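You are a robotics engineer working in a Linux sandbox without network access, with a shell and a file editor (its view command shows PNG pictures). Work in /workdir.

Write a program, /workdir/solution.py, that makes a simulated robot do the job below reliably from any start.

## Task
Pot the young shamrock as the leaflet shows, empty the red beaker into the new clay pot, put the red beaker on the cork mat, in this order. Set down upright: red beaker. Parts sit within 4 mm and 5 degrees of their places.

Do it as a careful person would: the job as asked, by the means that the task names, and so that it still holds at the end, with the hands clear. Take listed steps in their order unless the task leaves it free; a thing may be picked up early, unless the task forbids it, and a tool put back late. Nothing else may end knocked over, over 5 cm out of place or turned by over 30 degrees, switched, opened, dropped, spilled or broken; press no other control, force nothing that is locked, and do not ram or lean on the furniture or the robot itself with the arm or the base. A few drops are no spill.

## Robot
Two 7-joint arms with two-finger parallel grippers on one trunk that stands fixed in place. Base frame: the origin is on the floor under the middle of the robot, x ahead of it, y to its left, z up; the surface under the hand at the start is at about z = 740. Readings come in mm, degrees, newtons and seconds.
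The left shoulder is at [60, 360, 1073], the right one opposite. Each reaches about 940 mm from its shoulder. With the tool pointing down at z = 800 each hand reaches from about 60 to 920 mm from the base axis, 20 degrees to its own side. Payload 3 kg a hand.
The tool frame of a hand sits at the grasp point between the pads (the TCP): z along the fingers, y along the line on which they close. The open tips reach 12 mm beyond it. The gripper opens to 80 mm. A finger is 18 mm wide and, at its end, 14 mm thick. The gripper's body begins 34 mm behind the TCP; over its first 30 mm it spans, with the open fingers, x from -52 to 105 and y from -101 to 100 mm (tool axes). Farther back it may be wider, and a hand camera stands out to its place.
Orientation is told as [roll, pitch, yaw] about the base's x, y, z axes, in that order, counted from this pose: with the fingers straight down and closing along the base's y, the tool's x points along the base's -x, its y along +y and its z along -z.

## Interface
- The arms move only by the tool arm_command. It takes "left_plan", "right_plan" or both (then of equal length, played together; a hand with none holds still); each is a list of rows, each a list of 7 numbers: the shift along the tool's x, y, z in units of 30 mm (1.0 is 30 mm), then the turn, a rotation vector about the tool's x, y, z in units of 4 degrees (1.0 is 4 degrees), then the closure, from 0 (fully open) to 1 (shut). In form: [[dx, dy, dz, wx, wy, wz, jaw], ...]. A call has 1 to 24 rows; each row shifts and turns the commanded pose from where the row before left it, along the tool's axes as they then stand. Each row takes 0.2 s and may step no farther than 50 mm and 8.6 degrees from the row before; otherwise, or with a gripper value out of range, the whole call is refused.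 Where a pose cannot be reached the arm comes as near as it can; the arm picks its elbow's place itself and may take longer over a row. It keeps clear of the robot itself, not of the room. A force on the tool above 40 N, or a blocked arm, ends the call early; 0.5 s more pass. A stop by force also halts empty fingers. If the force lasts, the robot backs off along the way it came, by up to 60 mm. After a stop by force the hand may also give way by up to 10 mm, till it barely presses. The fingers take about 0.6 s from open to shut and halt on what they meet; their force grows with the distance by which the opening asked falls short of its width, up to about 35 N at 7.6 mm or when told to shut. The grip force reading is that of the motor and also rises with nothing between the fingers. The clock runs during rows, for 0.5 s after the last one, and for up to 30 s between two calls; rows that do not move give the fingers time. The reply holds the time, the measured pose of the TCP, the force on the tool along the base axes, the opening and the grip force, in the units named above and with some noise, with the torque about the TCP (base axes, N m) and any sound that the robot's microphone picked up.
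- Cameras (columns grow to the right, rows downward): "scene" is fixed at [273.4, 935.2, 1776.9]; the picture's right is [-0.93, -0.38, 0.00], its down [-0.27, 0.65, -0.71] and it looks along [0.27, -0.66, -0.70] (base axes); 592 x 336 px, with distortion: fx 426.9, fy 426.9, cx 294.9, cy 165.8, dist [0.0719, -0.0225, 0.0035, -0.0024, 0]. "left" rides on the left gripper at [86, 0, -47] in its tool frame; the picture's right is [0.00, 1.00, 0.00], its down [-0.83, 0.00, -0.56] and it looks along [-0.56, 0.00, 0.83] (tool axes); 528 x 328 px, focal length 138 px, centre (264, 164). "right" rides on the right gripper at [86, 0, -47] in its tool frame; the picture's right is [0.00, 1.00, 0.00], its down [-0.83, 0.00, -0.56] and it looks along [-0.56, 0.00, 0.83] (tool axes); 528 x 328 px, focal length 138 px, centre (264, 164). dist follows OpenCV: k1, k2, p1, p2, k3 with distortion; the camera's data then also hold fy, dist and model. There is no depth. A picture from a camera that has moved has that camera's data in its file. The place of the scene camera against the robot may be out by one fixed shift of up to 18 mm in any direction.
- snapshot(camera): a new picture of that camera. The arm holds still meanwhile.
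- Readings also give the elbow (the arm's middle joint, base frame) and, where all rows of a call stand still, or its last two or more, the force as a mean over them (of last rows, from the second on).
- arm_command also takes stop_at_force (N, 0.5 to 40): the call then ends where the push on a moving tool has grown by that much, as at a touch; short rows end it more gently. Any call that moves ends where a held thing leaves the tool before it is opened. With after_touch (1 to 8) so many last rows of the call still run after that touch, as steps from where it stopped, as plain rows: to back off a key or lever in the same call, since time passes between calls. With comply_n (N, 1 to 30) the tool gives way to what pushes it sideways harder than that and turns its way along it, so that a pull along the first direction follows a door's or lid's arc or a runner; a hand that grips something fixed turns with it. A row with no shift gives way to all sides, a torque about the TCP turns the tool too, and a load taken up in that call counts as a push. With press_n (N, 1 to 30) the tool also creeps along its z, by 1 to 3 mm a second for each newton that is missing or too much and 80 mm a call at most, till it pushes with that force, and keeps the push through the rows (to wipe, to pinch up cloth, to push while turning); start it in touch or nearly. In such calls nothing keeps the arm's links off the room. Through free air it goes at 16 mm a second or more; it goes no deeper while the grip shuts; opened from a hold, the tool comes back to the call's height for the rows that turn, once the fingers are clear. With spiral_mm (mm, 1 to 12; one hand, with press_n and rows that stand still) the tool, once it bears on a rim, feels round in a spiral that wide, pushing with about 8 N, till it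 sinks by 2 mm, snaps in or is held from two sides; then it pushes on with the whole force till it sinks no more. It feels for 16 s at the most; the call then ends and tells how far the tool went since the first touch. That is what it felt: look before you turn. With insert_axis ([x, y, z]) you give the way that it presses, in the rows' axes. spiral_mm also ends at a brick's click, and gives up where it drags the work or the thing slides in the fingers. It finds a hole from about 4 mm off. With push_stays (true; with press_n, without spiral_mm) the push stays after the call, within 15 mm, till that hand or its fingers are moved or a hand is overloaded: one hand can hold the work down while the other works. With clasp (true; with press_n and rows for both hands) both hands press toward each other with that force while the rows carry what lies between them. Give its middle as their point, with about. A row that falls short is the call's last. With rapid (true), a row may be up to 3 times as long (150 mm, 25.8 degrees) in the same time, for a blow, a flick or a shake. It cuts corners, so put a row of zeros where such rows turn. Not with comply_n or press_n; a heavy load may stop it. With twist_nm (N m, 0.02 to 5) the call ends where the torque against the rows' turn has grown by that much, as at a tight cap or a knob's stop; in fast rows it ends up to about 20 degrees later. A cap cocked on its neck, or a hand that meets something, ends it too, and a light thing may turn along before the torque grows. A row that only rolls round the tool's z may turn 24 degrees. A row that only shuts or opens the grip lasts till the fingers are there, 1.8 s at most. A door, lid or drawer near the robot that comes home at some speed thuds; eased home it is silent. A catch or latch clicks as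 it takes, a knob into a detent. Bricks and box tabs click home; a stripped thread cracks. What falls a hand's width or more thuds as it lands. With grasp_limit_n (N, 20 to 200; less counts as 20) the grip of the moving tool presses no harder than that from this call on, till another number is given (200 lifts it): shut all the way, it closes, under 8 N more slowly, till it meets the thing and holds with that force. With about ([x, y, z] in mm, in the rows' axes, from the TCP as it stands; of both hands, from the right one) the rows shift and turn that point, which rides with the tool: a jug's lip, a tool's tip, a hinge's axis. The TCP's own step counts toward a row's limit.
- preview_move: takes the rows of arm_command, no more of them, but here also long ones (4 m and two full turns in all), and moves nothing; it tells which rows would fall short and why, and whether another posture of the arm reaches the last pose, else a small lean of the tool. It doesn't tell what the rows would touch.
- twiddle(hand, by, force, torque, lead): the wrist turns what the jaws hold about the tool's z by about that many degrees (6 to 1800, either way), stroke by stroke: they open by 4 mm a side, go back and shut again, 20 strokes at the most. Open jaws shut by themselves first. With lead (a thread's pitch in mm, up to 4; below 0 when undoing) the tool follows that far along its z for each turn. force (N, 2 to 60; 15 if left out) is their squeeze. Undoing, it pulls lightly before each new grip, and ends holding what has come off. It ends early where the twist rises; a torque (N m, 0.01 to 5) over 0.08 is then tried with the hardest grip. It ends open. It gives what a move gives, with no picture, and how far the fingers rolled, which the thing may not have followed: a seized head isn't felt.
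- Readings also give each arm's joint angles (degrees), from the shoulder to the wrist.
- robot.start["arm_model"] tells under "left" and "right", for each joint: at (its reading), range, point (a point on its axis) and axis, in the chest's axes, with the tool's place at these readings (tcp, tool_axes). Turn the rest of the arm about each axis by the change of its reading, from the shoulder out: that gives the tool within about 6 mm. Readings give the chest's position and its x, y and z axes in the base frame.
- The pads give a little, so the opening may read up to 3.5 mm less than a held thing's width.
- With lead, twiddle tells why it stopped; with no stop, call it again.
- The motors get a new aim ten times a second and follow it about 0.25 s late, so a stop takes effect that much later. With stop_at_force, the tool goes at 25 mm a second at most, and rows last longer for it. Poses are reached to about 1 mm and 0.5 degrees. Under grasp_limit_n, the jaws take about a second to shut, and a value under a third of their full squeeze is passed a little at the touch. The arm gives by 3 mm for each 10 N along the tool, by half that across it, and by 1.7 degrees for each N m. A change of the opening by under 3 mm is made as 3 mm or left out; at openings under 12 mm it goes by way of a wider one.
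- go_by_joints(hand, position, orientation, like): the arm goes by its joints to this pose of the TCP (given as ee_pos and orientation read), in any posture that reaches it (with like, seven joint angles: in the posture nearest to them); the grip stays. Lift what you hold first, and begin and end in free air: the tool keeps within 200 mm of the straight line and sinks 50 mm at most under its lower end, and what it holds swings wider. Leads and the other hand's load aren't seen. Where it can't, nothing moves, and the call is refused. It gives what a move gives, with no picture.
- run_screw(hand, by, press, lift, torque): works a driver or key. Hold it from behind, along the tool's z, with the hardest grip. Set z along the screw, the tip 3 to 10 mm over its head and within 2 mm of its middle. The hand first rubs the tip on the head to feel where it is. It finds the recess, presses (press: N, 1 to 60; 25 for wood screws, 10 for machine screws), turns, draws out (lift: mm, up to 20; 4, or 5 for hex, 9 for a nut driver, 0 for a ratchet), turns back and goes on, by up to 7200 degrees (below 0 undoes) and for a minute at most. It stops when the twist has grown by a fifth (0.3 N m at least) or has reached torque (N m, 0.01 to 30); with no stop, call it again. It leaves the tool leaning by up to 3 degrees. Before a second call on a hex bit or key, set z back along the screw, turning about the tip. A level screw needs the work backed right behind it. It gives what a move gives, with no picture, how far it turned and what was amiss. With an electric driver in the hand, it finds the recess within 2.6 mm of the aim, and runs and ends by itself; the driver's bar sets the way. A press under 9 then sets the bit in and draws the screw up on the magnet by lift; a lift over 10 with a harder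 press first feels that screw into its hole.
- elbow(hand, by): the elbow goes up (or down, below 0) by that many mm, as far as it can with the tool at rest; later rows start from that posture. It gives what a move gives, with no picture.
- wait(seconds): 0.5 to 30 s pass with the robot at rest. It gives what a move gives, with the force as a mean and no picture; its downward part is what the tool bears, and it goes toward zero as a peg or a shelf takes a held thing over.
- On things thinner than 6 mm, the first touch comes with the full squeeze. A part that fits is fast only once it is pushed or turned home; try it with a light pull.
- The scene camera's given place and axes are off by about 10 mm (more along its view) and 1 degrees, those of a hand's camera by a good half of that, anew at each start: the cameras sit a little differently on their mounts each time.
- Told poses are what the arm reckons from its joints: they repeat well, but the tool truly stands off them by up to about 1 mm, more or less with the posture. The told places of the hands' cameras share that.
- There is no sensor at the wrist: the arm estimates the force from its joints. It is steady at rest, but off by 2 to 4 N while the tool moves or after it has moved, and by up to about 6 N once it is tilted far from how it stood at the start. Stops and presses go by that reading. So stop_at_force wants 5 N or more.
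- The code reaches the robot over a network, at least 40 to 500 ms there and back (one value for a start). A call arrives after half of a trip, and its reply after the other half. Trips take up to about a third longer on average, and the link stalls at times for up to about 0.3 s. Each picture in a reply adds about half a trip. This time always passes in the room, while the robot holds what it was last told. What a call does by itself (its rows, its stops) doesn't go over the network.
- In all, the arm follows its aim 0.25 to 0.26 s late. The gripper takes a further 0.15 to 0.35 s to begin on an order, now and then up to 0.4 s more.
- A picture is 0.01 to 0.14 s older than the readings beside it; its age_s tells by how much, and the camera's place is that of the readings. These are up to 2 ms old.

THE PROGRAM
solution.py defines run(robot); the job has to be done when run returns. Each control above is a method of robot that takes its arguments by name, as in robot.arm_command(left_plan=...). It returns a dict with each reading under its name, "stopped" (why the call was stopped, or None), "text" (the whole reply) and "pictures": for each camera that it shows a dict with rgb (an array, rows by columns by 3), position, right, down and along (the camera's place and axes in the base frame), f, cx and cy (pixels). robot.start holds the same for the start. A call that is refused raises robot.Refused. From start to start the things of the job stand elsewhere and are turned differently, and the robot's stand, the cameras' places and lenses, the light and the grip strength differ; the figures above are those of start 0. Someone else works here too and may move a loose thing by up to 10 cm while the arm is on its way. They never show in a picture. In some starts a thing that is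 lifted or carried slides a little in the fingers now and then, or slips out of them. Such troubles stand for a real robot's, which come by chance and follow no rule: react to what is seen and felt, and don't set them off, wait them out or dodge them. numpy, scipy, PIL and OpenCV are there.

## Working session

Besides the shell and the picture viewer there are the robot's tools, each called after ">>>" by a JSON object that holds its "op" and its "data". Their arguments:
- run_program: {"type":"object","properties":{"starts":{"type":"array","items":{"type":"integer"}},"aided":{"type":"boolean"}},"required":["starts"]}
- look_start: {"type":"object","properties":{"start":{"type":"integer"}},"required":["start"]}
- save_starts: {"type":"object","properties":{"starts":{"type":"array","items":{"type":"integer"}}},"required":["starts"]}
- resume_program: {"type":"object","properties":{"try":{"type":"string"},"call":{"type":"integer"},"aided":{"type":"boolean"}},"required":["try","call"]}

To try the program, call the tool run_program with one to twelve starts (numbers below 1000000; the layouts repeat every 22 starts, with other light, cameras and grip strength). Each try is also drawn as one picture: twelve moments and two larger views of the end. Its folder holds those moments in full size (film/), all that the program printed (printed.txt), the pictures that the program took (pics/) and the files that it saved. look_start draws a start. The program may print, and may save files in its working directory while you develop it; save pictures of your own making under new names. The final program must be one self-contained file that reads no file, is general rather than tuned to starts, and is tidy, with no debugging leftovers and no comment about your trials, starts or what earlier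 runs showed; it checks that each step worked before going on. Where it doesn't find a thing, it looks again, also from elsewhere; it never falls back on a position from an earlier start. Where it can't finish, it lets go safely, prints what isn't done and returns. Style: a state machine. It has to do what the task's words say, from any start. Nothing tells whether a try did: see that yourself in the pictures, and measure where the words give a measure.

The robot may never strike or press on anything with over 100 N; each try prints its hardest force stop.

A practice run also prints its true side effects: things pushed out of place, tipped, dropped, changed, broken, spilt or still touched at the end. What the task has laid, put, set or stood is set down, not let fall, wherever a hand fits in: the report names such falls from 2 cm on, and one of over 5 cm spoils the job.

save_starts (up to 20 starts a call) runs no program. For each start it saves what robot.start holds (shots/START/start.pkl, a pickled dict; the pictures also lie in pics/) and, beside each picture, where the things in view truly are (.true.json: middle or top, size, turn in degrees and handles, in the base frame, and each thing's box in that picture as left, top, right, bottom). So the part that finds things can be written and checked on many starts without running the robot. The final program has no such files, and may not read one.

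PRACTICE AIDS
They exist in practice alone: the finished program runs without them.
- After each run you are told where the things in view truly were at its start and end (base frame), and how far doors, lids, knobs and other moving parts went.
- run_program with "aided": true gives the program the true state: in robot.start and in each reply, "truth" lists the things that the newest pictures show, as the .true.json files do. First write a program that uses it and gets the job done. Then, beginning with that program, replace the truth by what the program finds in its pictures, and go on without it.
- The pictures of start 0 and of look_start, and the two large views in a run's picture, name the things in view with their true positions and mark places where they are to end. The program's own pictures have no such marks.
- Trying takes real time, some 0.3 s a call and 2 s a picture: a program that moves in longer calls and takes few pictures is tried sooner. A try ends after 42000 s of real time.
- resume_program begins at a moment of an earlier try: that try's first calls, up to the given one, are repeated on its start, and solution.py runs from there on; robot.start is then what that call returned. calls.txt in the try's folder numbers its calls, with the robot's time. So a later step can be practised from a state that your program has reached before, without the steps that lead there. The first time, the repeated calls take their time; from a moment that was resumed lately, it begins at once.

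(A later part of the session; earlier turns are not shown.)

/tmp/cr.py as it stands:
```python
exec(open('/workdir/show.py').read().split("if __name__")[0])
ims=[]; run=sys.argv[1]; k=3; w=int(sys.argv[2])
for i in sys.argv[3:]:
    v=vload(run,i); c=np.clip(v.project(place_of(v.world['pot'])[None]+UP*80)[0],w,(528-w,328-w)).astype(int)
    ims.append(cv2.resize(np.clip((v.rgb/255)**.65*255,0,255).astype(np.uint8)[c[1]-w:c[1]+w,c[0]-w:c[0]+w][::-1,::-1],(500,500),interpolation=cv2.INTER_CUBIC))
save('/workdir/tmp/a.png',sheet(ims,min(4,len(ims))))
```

View /workdir/tmp/a.png

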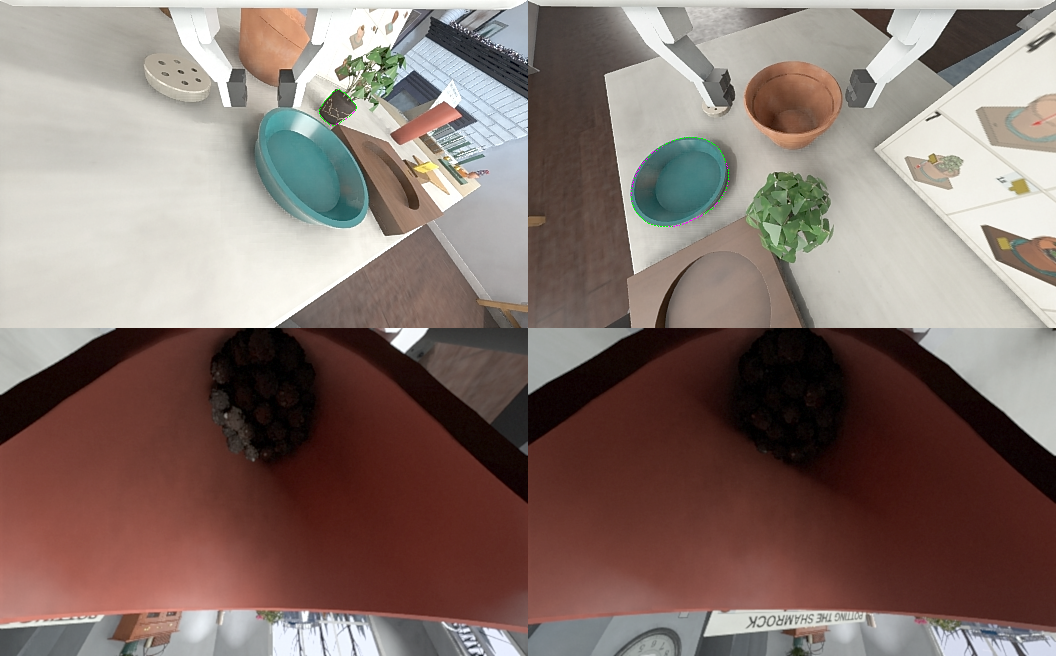

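```bash
cd /workdir; n=$(ls runs/052_start8/v*.pkl | wc -l); sed -i 's/(500,500)/(440,440)/' /tmp/cr.py; python3 /tmp/cr.py 052_start8 120 $((n-2)) $((n-1)) $n
```

```text
(no output)
```

View /workdir/tmp/a.png

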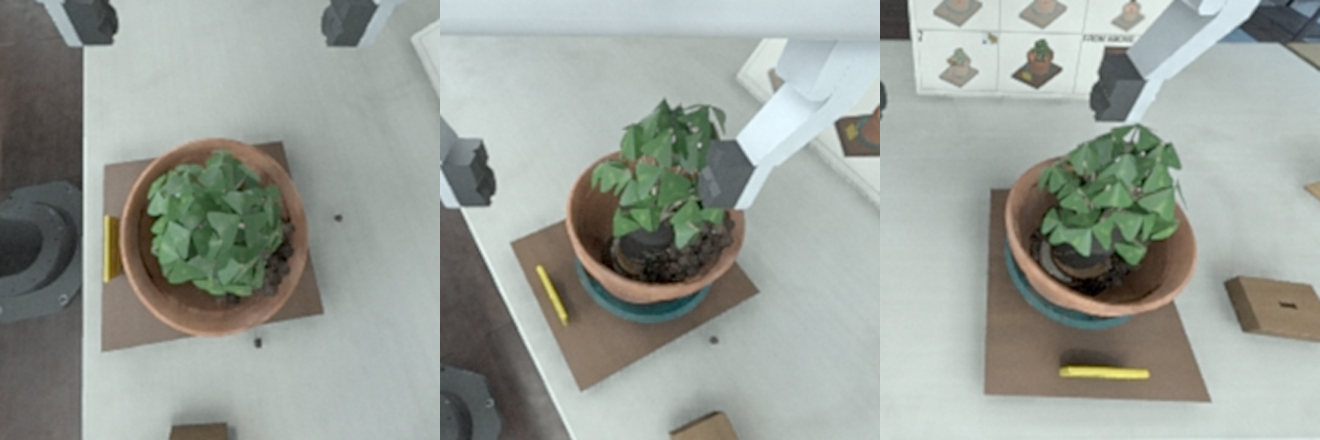

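```bash
cd /workdir && wc -l src/*.py
```

```text
  108 src/00_head.py
  134 src/10_shapes.py
  170 src/20_arm.py
  347 src/30_eyes.py
  309 src/40_planner.py
  431 src/50_job.py
 1499 total
```

```bash
cd /workdir && cat src/00_head.py src/10_shapes.py src/20_arm.py
```

```text
"""Pot the young shamrock as the leaflet shows, pour the soil in, and put the beaker on the cork mat.

The job is a state machine (class Job). It rests on a model of the things on the table (World), on the hand
cameras that keep this model up to date (Eyes), on a planner that picks grips and paths in it (Planner), and on
the two arms (Arm). Lengths are in mm and angles in degrees, joint angles in radians. A pose is a 4 x 4 matrix in
the base frame; the pose of a thing is that of the middle of its foot.
"""
from collections import namedtuple
from itertools import product

import cv2
import numpy as np
from scipy.ndimage import map_coordinates, maximum_filter1d
from scipy.spatial.transform import Rotation

# ---------------------------------------------------------------------------------------------------- geometry

TABLE = 740.0
UP = np.array([0.0, 0.0, 1.0])
POINTING_DOWN = np.diag([-1.0, 1.0, -1.0])


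def heading(azimuth):
    """The level unit vector at this azimuth."""
    return np.array([np.cos(np.radians(azimuth)), np.sin(np.radians(azimuth)), 0.0])


def bearing(vector):
    """The azimuth of a vector."""
    return np.degrees(np.arctan2(vector[1], vector[0]))


def wrapped(angle):
    return (angle + 180.0) % 360.0 - 180.0


def frame(position=(0.0, 0.0, 0.0), axes=np.eye(3)):
    pose = np.eye(4)
    pose[:3, :3], pose[:3, 3] = axes, position
    return pose


def turning(vector):
    """The rotation matrix of a rotation vector."""
    return Rotation.from_rotvec(np.radians(vector)).as_matrix()


def upright(x=0.0, y=0.0, z=0.0, yaw=0.0):
    return frame((x, y, z), turning(UP * yaw))


def shifted(pose, offset):
    return frame(offset) @ pose


def backed(pose, distance):
    """A tool pose, drawn back along the fingers."""
    return pose @ frame((0.0, 0.0, -distance))


def inverse(pose):
    return np.linalg.inv(pose)


def place_of(pose):
    return pose[..., :3, 3]


def yaw_of(pose):
    return bearing(pose[:3, 0])


def tilt_of(pose):
    return np.degrees(np.arccos(np.clip(pose[2, 2], -1.0, 1.0)))


def apply(pose, points):
    """Points given in a frame, or in each of a stack of frames, as seen from outside."""
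    return points @ np.swapaxes(pose[..., :3, :3], -1, -2) + pose[..., None, :3, 3]


def turn_between(first, second):
    """The rotation vector that leads from one pose to another, in the axes of the first."""
    return np.degrees(Rotation.from_matrix(first[:3, :3].T @ second[:3, :3]).as_rotvec())


def apart(first, second):
    """The distance and the angle between two poses."""
    return np.linalg.norm(place_of(first) - place_of(second)), np.linalg.norm(turn_between(first, second))


def blend(first, second, share):
    return frame(place_of(first) + share * (place_of(second) - place_of(first)),
                 first[:3, :3] @ turning(share * turn_between(first, second)))


def leaning(azimuth, lean, camera_up=False):
    """Tool axes with the fingers leaning from straight down toward an azimuth; the jaws close level."""
    ahead, angle = heading(azimuth), np.radians(lean)
    along = np.sin(angle) * ahead - np.cos(angle) * UP
    camera = (np.cos(angle) * ahead + np.sin(angle) * UP) * (1 if camera_up else -1)
    return np.column_stack([camera, np.cross(along, camera), along])


def unit(vectors):
    return vectors / np.maximum(np.linalg.norm(vectors, axis=-1, keepdims=True), 1e-9)


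# ------------------------------------------------------------------------------------------------------ things

def ring(radius, z, count=64):
    angles = np.linspace(0, 2 * np.pi, count, endpoint=False)
    return np.column_stack([radius * np.cos(angles), radius * np.sin(angles), np.full(count, float(z))])


def corners(box):
    """The corners of a box that is given by its spans along x, y and z."""
    return np.array(list(product(*box)), float)


def lattice(box, spacing):
    """Points all over the faces of a box."""
    points = np.array(list(product(*(np.linspace(a, b, int(np.ceil(abs(b - a) / spacing)) + 1) for a, b in box))))
    return points[np.isclose(points[:, :, None], np.array(box)).any(axis=(1, 2))]


class Turned:
    """A round solid, given by its half section (radius, z); each hull lists the circles of a convex part of it."""
    SCALE, SIZE, FLOOR = 2, 400, 200

    def __init__(self, section, *hulls):
        section = np.array(section, float)
        solid = np.zeros((self.SIZE * self.SCALE,) * 2, np.uint8)
        cv2.fillPoly(solid, [np.rint((section + (0, self.FLOOR)) * self.SCALE).astype(np.int32)], 1)
        outside, inside = (cv2.distanceTransform(m, cv2.DIST_L2, cv2.DIST_MASK_PRECISE) for m in (1 - solid, solid))
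        self.field = (outside - inside) / self.SCALE
        self.hulls = [np.vstack([ring(*circle) for circle in hull]) for hull in hulls or [section]]
        self.skin = np.vstack([ring(r, z, int(r / 2) + 1) for r, z in section])
        self.radius, self.height = section.max(axis=0)

    def distance(self, points):
        cells = np.stack([points[..., 2] + self.FLOOR, np.hypot(points[..., 0], points[..., 1])]) * self.SCALE
        rows, columns = np.clip(np.rint(cells).astype(int), 0, len(self.field) - 1)
        return self.field[rows, columns]


class Boxes:
    """A solid made of boxes, which may all lean by one angle about x."""

    def __init__(self, *boxes, lean=0.0):
        self.boxes, self.axes = np.array(boxes, float), turning((lean, 0.0, 0.0))
        self.hulls = [lattice(box, 14) @ self.axes.T for box in boxes]
        self.skin = np.vstack(self.hulls)
        self.radius, self.height = np.hypot(*self.skin.T[:2]).max(), self.skin[:, 2].max()

    def distance(self, points):
        beyond = np.abs((points @ self.axes)[..., None, :] - self.boxes.mean(axis=2)) - np.ptp(self.boxes, axis=2) / 2
        return (np.linalg.norm(np.maximum(beyond, 0), axis=-1) + np.minimum(beyond.max(axis=-1), 0)).min(axis=-1)


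class Stand(Boxes):
    """A box with a round recess."""

    def distance(self, points):
        recess = np.maximum(np.linalg.norm((points - RECESS)[..., :2], axis=-1) - 67.5, 6 - points[..., 2])
        return np.maximum(super().distance(points), -recess)


SHAPES = {
    "stand": Stand(((-87.7, 87.7), (-103.7, 103.7), (0, 20.2))),
    "saucer": Turned([(0, 0), (64.2, 0), (71.55, 26.2), (65.8, 26.2), (54.7, 4.5), (0, 4.5)]),
    "pot": Turned([(0, 0), (47, 0), (56, 34), (66, 68.6), (69, 68.6), (70.7, 85.4), (64.5, 85.4), (42.2, 7), (0, 7)],
                  [(47, 0), (66, 68.6)], [(69, 68.6), (70.7, 85.4)]),
    "drainage disc": Turned([(0, 0), (27.7, 0), (27.7, 11), (0, 11)]),
    "coir disc": Turned([(0, 0), (27.7, 0), (27.7, 12), (0, 12)]),
    "shamrock": Turned([(0, 0), (22, 0), (27.5, 46), (48, 62), (48, 80), (42, 90), (29, 110), (16, 121), (0, 128)],
                       [(22.4, 0), (24.1, 5), (26.3, 18), (27.2, 32), (27.2, 40), (24.7, 46)]),
    "label": Boxes(((-27.7, 27.7), (-2, 2), (14, 43.4)), ((-7, 7), (-2, 2), (0, 14))),
    "block": Boxes(((-34, 34), (-25, 25), (0, 21))),
    "beaker": Turned([(0, 0), (25.8, 0), (26.7, 35), (27.6, 70), (28.5, 105), (29.4, 139.7), (27, 139.7), (23, 4), (0, 4)]),
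    "mat": Boxes(((-54.8, 54.8), (-54.8, 54.8), (0, 5))),
    "leaflet": Boxes(((-210, 210), (0, 4), (0, 297)), lean=-27.0),
}

SLOT = np.array([0.0, -87.5, 21.0])
RECESS = np.array([0.0, 16.0, 0.0])
SEATS = {name: frame(RECESS + UP * height) for name, height in
         {"saucer": 6.0, "pot": 11.5, "drainage disc": 19.0, "coir disc": 31.0, "shamrock": 44.0}.items()}
SEATS["label"] = frame(SLOT - UP * 14)

# The gripper in its tool frame: housing, connector, camera and the camera's stalk.
PALM = [((-20, 20), (-100, 100), (-60, -34)), ((-28, 28), (-102, 102), (-155, -60)),
        ((-52, -28), (-16, 16), (-80, -44)), ((72, 114), (-16, 16), (-82, -50)), ((28, 72), (-5, 5), (-98, -72))]
PALM_POINTS = np.vstack([lattice(box, 11 if box[2][1] > -55 else 22) for box in PALM])
LENS, GAZE = np.array([86.0, 0.0, -47.0]), np.array([-0.5633, 0.0, 0.8262])


def fingers(opening):
    """The boxes of both fingers in the tool frame."""
    sections = ((9, 14, (0, 12)), (10, 17, (-8, 0)), (10.5, 22, (-17, -8)), (10.5, 25, (-34, -17)))
    return [((-width, width), sorted((side * opening / 2, side * (opening / 2 + thickness))), span)
            for side in (1, -1) for width, thickness, span in sections]


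def gripper_points(opening):
    return np.vstack([PALM_POINTS] + [lattice(box, 9) for box in fingers(opening)])


class World(dict):
    """The poses of the things, by name."""

    def without(self, *names):
        return World({name: pose for name, pose in self.items() if name not in names})

    def moved(self, name, pose):
        return World({**self, name: pose})

    def distance(self, points, limit=60.0, table=True):
        """How far the points are from the nearest thing or the table, up to a limit."""
        flat = points.reshape(-1, 3)
        nearest = np.minimum(flat[:, 2] - TABLE, limit) if table else np.full(len(flat), limit)
        for name, pose in self.items():
            shape = SHAPES[name]
            offset, span = flat - place_of(pose), shape.radius + limit + shape.height * np.hypot(*pose[:2, 2])
            near = (offset[:, 0] ** 2 + offset[:, 1] ** 2 < span ** 2) & (offset[:, 2] < shape.height + span)
            nearest[near] = np.minimum(nearest[near], shape.distance(offset[near] @ pose[:3, :3]))
        return nearest.reshape(points.shape[:-1])

    def clearance(self, poses, points, limit=25.0, table=True):
        """For each pose, the gap that is left round the points that ride with it."""
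        return np.concatenate([self.distance(apply(poses[k:k + 200], points), limit, table).min(axis=1)
                               for k in range(0, len(poses), 200)])

    def settled(self, name, pose):
        """Where a thing comes to stand if it sinks straight down from a pose."""
        heights = np.append(np.arange(pose[2, 3] + 3, TABLE, -0.5), TABLE)
        sunk = np.array([upright(*place_of(pose)[:2], z, yaw_of(pose)) for z in heights])
        foot = SHAPES[name].skin[SHAPES[name].skin[:, 2] < 1] / 2
        blocked = self.without(name).clearance(sunk, foot, table=False) < 0
        return sunk[np.append(blocked[1:], True).argmax()]


# -------------------------------------------------------------------------------------------------------- arms

class Chain:
    """The kinematics of one arm, for many postures at once."""

    def __init__(self, model, chest, chest_axes):
        axes, origin = np.array(chest_axes, float).T, np.array(chest, float)
        self.at = np.radians(model["at"])
        self.low, self.high = np.radians(model["range"]).T
        self.points = np.array(model["point"]) @ axes.T + origin
        self.axes = unit(np.array(model["axis"]) @ axes.T)
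        self.tool = frame(axes @ model["tcp"] + origin, axes @ np.array(model["tool_axes"]).T)
        self.cross = np.array([np.cross(np.eye(3), axis) for axis in self.axes])
        self.shoulder = self.points[0]

    def forward(self, joints):
        """The tool's poses, and a point on each joint's axis with its direction."""
        count = len(joints)
        turned, moved = np.tile(np.eye(3), (count, 1, 1)), np.zeros((count, 3))
        points, axes = np.empty((count, 7, 3)), np.empty((count, 7, 3))
        for j, cross in enumerate(self.cross):
            points[:, j], axes[:, j] = turned @ self.points[j] + moved, turned @ self.axes[j]
            angle = (joints[:, j] - self.at[j])[:, None, None]
            turned = turned @ (np.eye(3) + np.sin(angle) * cross + (1 - np.cos(angle)) * (cross @ cross))
            moved = points[:, j] - turned @ self.points[j]
        poses = np.tile(np.eye(4), (count, 1, 1))
        poses[:, :3, :3], poses[:, :3, 3] = turned, moved
        return poses @ self.tool, points, axes

    def converge(self, joints, goals, rounds):
        """Postures near the given ones that reach the goals with the elbow up, and whether they do."""
        joints = joints.copy()
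        for left in range(rounds, -1, -1):
            poses, points, axes = self.forward(joints)
            twist = Rotation.from_matrix(goals[..., :3, :3] @ np.swapaxes(poses[:, :3, :3], 1, 2)).as_rotvec()
            error = np.hstack([(place_of(goals) - place_of(poses)) / 300, twist])
            size = np.linalg.norm(error, axis=1)
            if not left:
                return joints, size < 0.004
            error *= np.minimum(1.0, 0.4 / np.maximum(size, 1e-9))[:, None]
            effect = np.concatenate([np.cross(axes, place_of(poses)[:, None] - points) / 300, axes], axis=2)
            drift = np.zeros_like(joints)
            drift[:, 2] = -0.2 * joints[:, 2] * (left > 2)
            error -= np.einsum("nj,njk->nk", drift, effect)
            normal = np.swapaxes(effect, 1, 2) @ effect + 1e-3 * np.eye(6)
            joints += drift + (effect @ np.linalg.solve(normal, error[..., None]))[..., 0]
            joints[:, :6] = np.clip(joints[:, :6], self.low[:6], self.high[:6])

    def strain(self, joints, caution):
        """How awkward postures are; infinite next to a joint's stop, a stretched elbow or a straight wrist."""
        room = np.degrees(np.minimum(joints - self.low, self.high - joints))
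        room[:, 3] = np.minimum(room[:, 3], np.degrees(joints[:, 3]) - 32)
        room[:, 5] = np.minimum(room[:, 5], np.degrees(joints[:, 5]) - 8)
        return np.where(room.min(axis=1) > 7 * caution, ((14 / np.maximum(room, 1.0)) ** 2).sum(axis=1), np.inf)

    def solve(self, goals, caution=1.0):
        """The easiest posture for each goal, and its strain."""
        wrists = np.radians([0.0, 100.0, -100.0])
        goals = np.repeat(goals, len(wrists), axis=0)
        reach = place_of(backed(goals, 200)) - self.shoulder
        seeds = np.tile(np.radians([0.0, 20.0, 0.0, 95.0, 0.0, 85.0, 0.0]), (len(goals), 1))
        seeds[:, 0] = np.arctan2(reach[:, 1], reach[:, 0]) * self.axes[0, 2]
        seeds[:, 4] = np.resize(wrists, len(goals))
        poses, _, axes = self.forward(seeds)
        roll = np.swapaxes(poses[:, :3, :3], 1, 2) @ goals[:, :3, :3]
        sense = np.sum(axes[:, 6] * poses[:, :3, 2], axis=1)
        seeds[:, 6] = sense * np.arctan2(roll[:, 1, 0] - roll[:, 0, 1], roll[:, 0, 0] + roll[:, 1, 1])
        joints, reached = self.converge(seeds, goals, 24)
        joints[:, 6] = (joints[:, 6] - self.low[6]) % (2 * np.pi) + self.low[6]
        strain = np.where(reached, self.strain(joints, caution), np.inf).reshape(-1, len(wrists))
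        best = strain.argmin(axis=1)
        each = np.arange(len(best))
        return joints.reshape(-1, len(wrists), 7)[each, best], strain[each, best]

    def clearance(self, joints, world):
        """The gap that wrist and forearm leave in each posture."""
        poses, points, axes = self.forward(joints)
        elbow, wrist = points[:, 3], points[:, 5]
        balls = [(place_of(backed(poses, depth)), radius) for depth, radius in ((150, 48), (207, 56), (245, 50))]
        balls += [(wrist + side * axes[:, 5], 55) for side in (-40, 0, 40)]
        balls += [(wrist + share * (elbow - wrist), 65) for share in (0.2, 0.4, 0.6, 0.8, 1.0)]
        centres, radii = zip(*balls)
        return (world.distance(np.stack(centres, axis=1), 90.0) - radii).min(axis=1)

    def trace(self, joints, poses, caution):
        """The postures on a way through these poses, and the worst strain on it."""
        postures, joints = [], joints[None]
        for pose in poses:
            joints, reached = self.converge(joints, pose, 7)
            if not reached[0]:
                return None, np.inf
            postures.append(joints[0])
        postures = np.array(postures)
        return postures, self.strain(postures, caution).max()


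class Arm:
    """One arm with its gripper. Both arms share one dict that holds the newest readings."""

    def __init__(self, robot, side, readings):
        self.robot, self.side, self.readings = robot, side, readings
        self.chain = Chain(readings["arm_model"][side], readings["chest position"], readings["chest axes"])
        self.outward = np.sign(self.chain.shoulder[1])
        self.closure, self.slipped = 0.0, False

    def read(self, name):
        return self.readings[self.side + "_" + name]

    @property
    def pose(self):
        axes = Rotation.from_euler("xyz", self.read("orientation"), degrees=True).as_matrix() @ POINTING_DOWN
        return frame(self.read("ee_pos"), axes)

    @property
    def joints(self):
        return np.radians(self.read("joint angles"))

    @property
    def opening(self):
        return self.read("opening")

    @property
    def caution(self):
        """The share of its margins that a plan keeps: with a thing already in hand, a tighter way will do."""
        return 0.3 if self.closure == 1 else 1.0

    def command(self, rows, **options):
        self.readings.update(self.robot.arm_command(**{self.side + "_plan": rows}, **options))
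        self.slipped |= "left the tool" in str(self.readings["stopped"])

    def follow(self, poses, step=30.0, turn=6.0, **options):
        """Move through the poses, at most so far in a row, easing in and out. True if the tool got there."""
        track = [self.pose] + list(poses)
        efforts = [max(*np.divide(apart(a, b), (step, turn)), 1e-3) for a, b in zip(track, track[1:])]
        marks = np.concatenate([[0.0], np.cumsum(efforts)])
        calls = int(np.ceil(marks[-1] / 22))
        count = int(np.ceil(marks[-1] / calls + 1.6))
        pace = np.minimum(1.0, np.minimum(np.arange(1, count + 1), np.arange(count, 0, -1)) / 2.5)
        for call in range(calls):
            rows, last = [], self.pose
            for mark in (call + np.cumsum(pace) / pace.sum()) * marks[-1] / calls:
                leg = min(np.searchsorted(marks, mark), len(efforts)) - 1
                pose = blend(track[leg], track[leg + 1], (mark - marks[leg]) / efforts[leg])
                shift = last[:3, :3].T @ (place_of(pose) - place_of(last))
                rows.append([*(shift / 30).tolist(), *(turn_between(last, pose) / 4).tolist(), self.closure])
                last = pose
            self.command(rows, **options)
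            distance, angle = apart(self.pose, last)
            if self.readings["stopped"] or distance > 5 or angle > 3:
                return False
        return True

    def swing(self, pose, joints):
        """Go by the joints to a pose, in the posture nearest to the given one. True if the tool got there."""
        angles = Rotation.from_matrix(pose[:3, :3] @ POINTING_DOWN).as_euler("xyz", degrees=True)
        try:
            self.readings.update(self.robot.go_by_joints(hand=self.side, position=place_of(pose).tolist(),
                                                         orientation=angles.tolist(),
                                                         like=np.degrees(joints).tolist()))
        except self.robot.Refused:
            return False
        distance, angle = apart(self.pose, pose)
        return distance < 8 and angle < 4

    def set_jaws(self, opening, **options):
        self.closure = float(np.clip(1 - opening / 80, 0.0, 1.0))
        self.command([[0.0] * 6 + [self.closure]], **options)
        self.slipped = False
```

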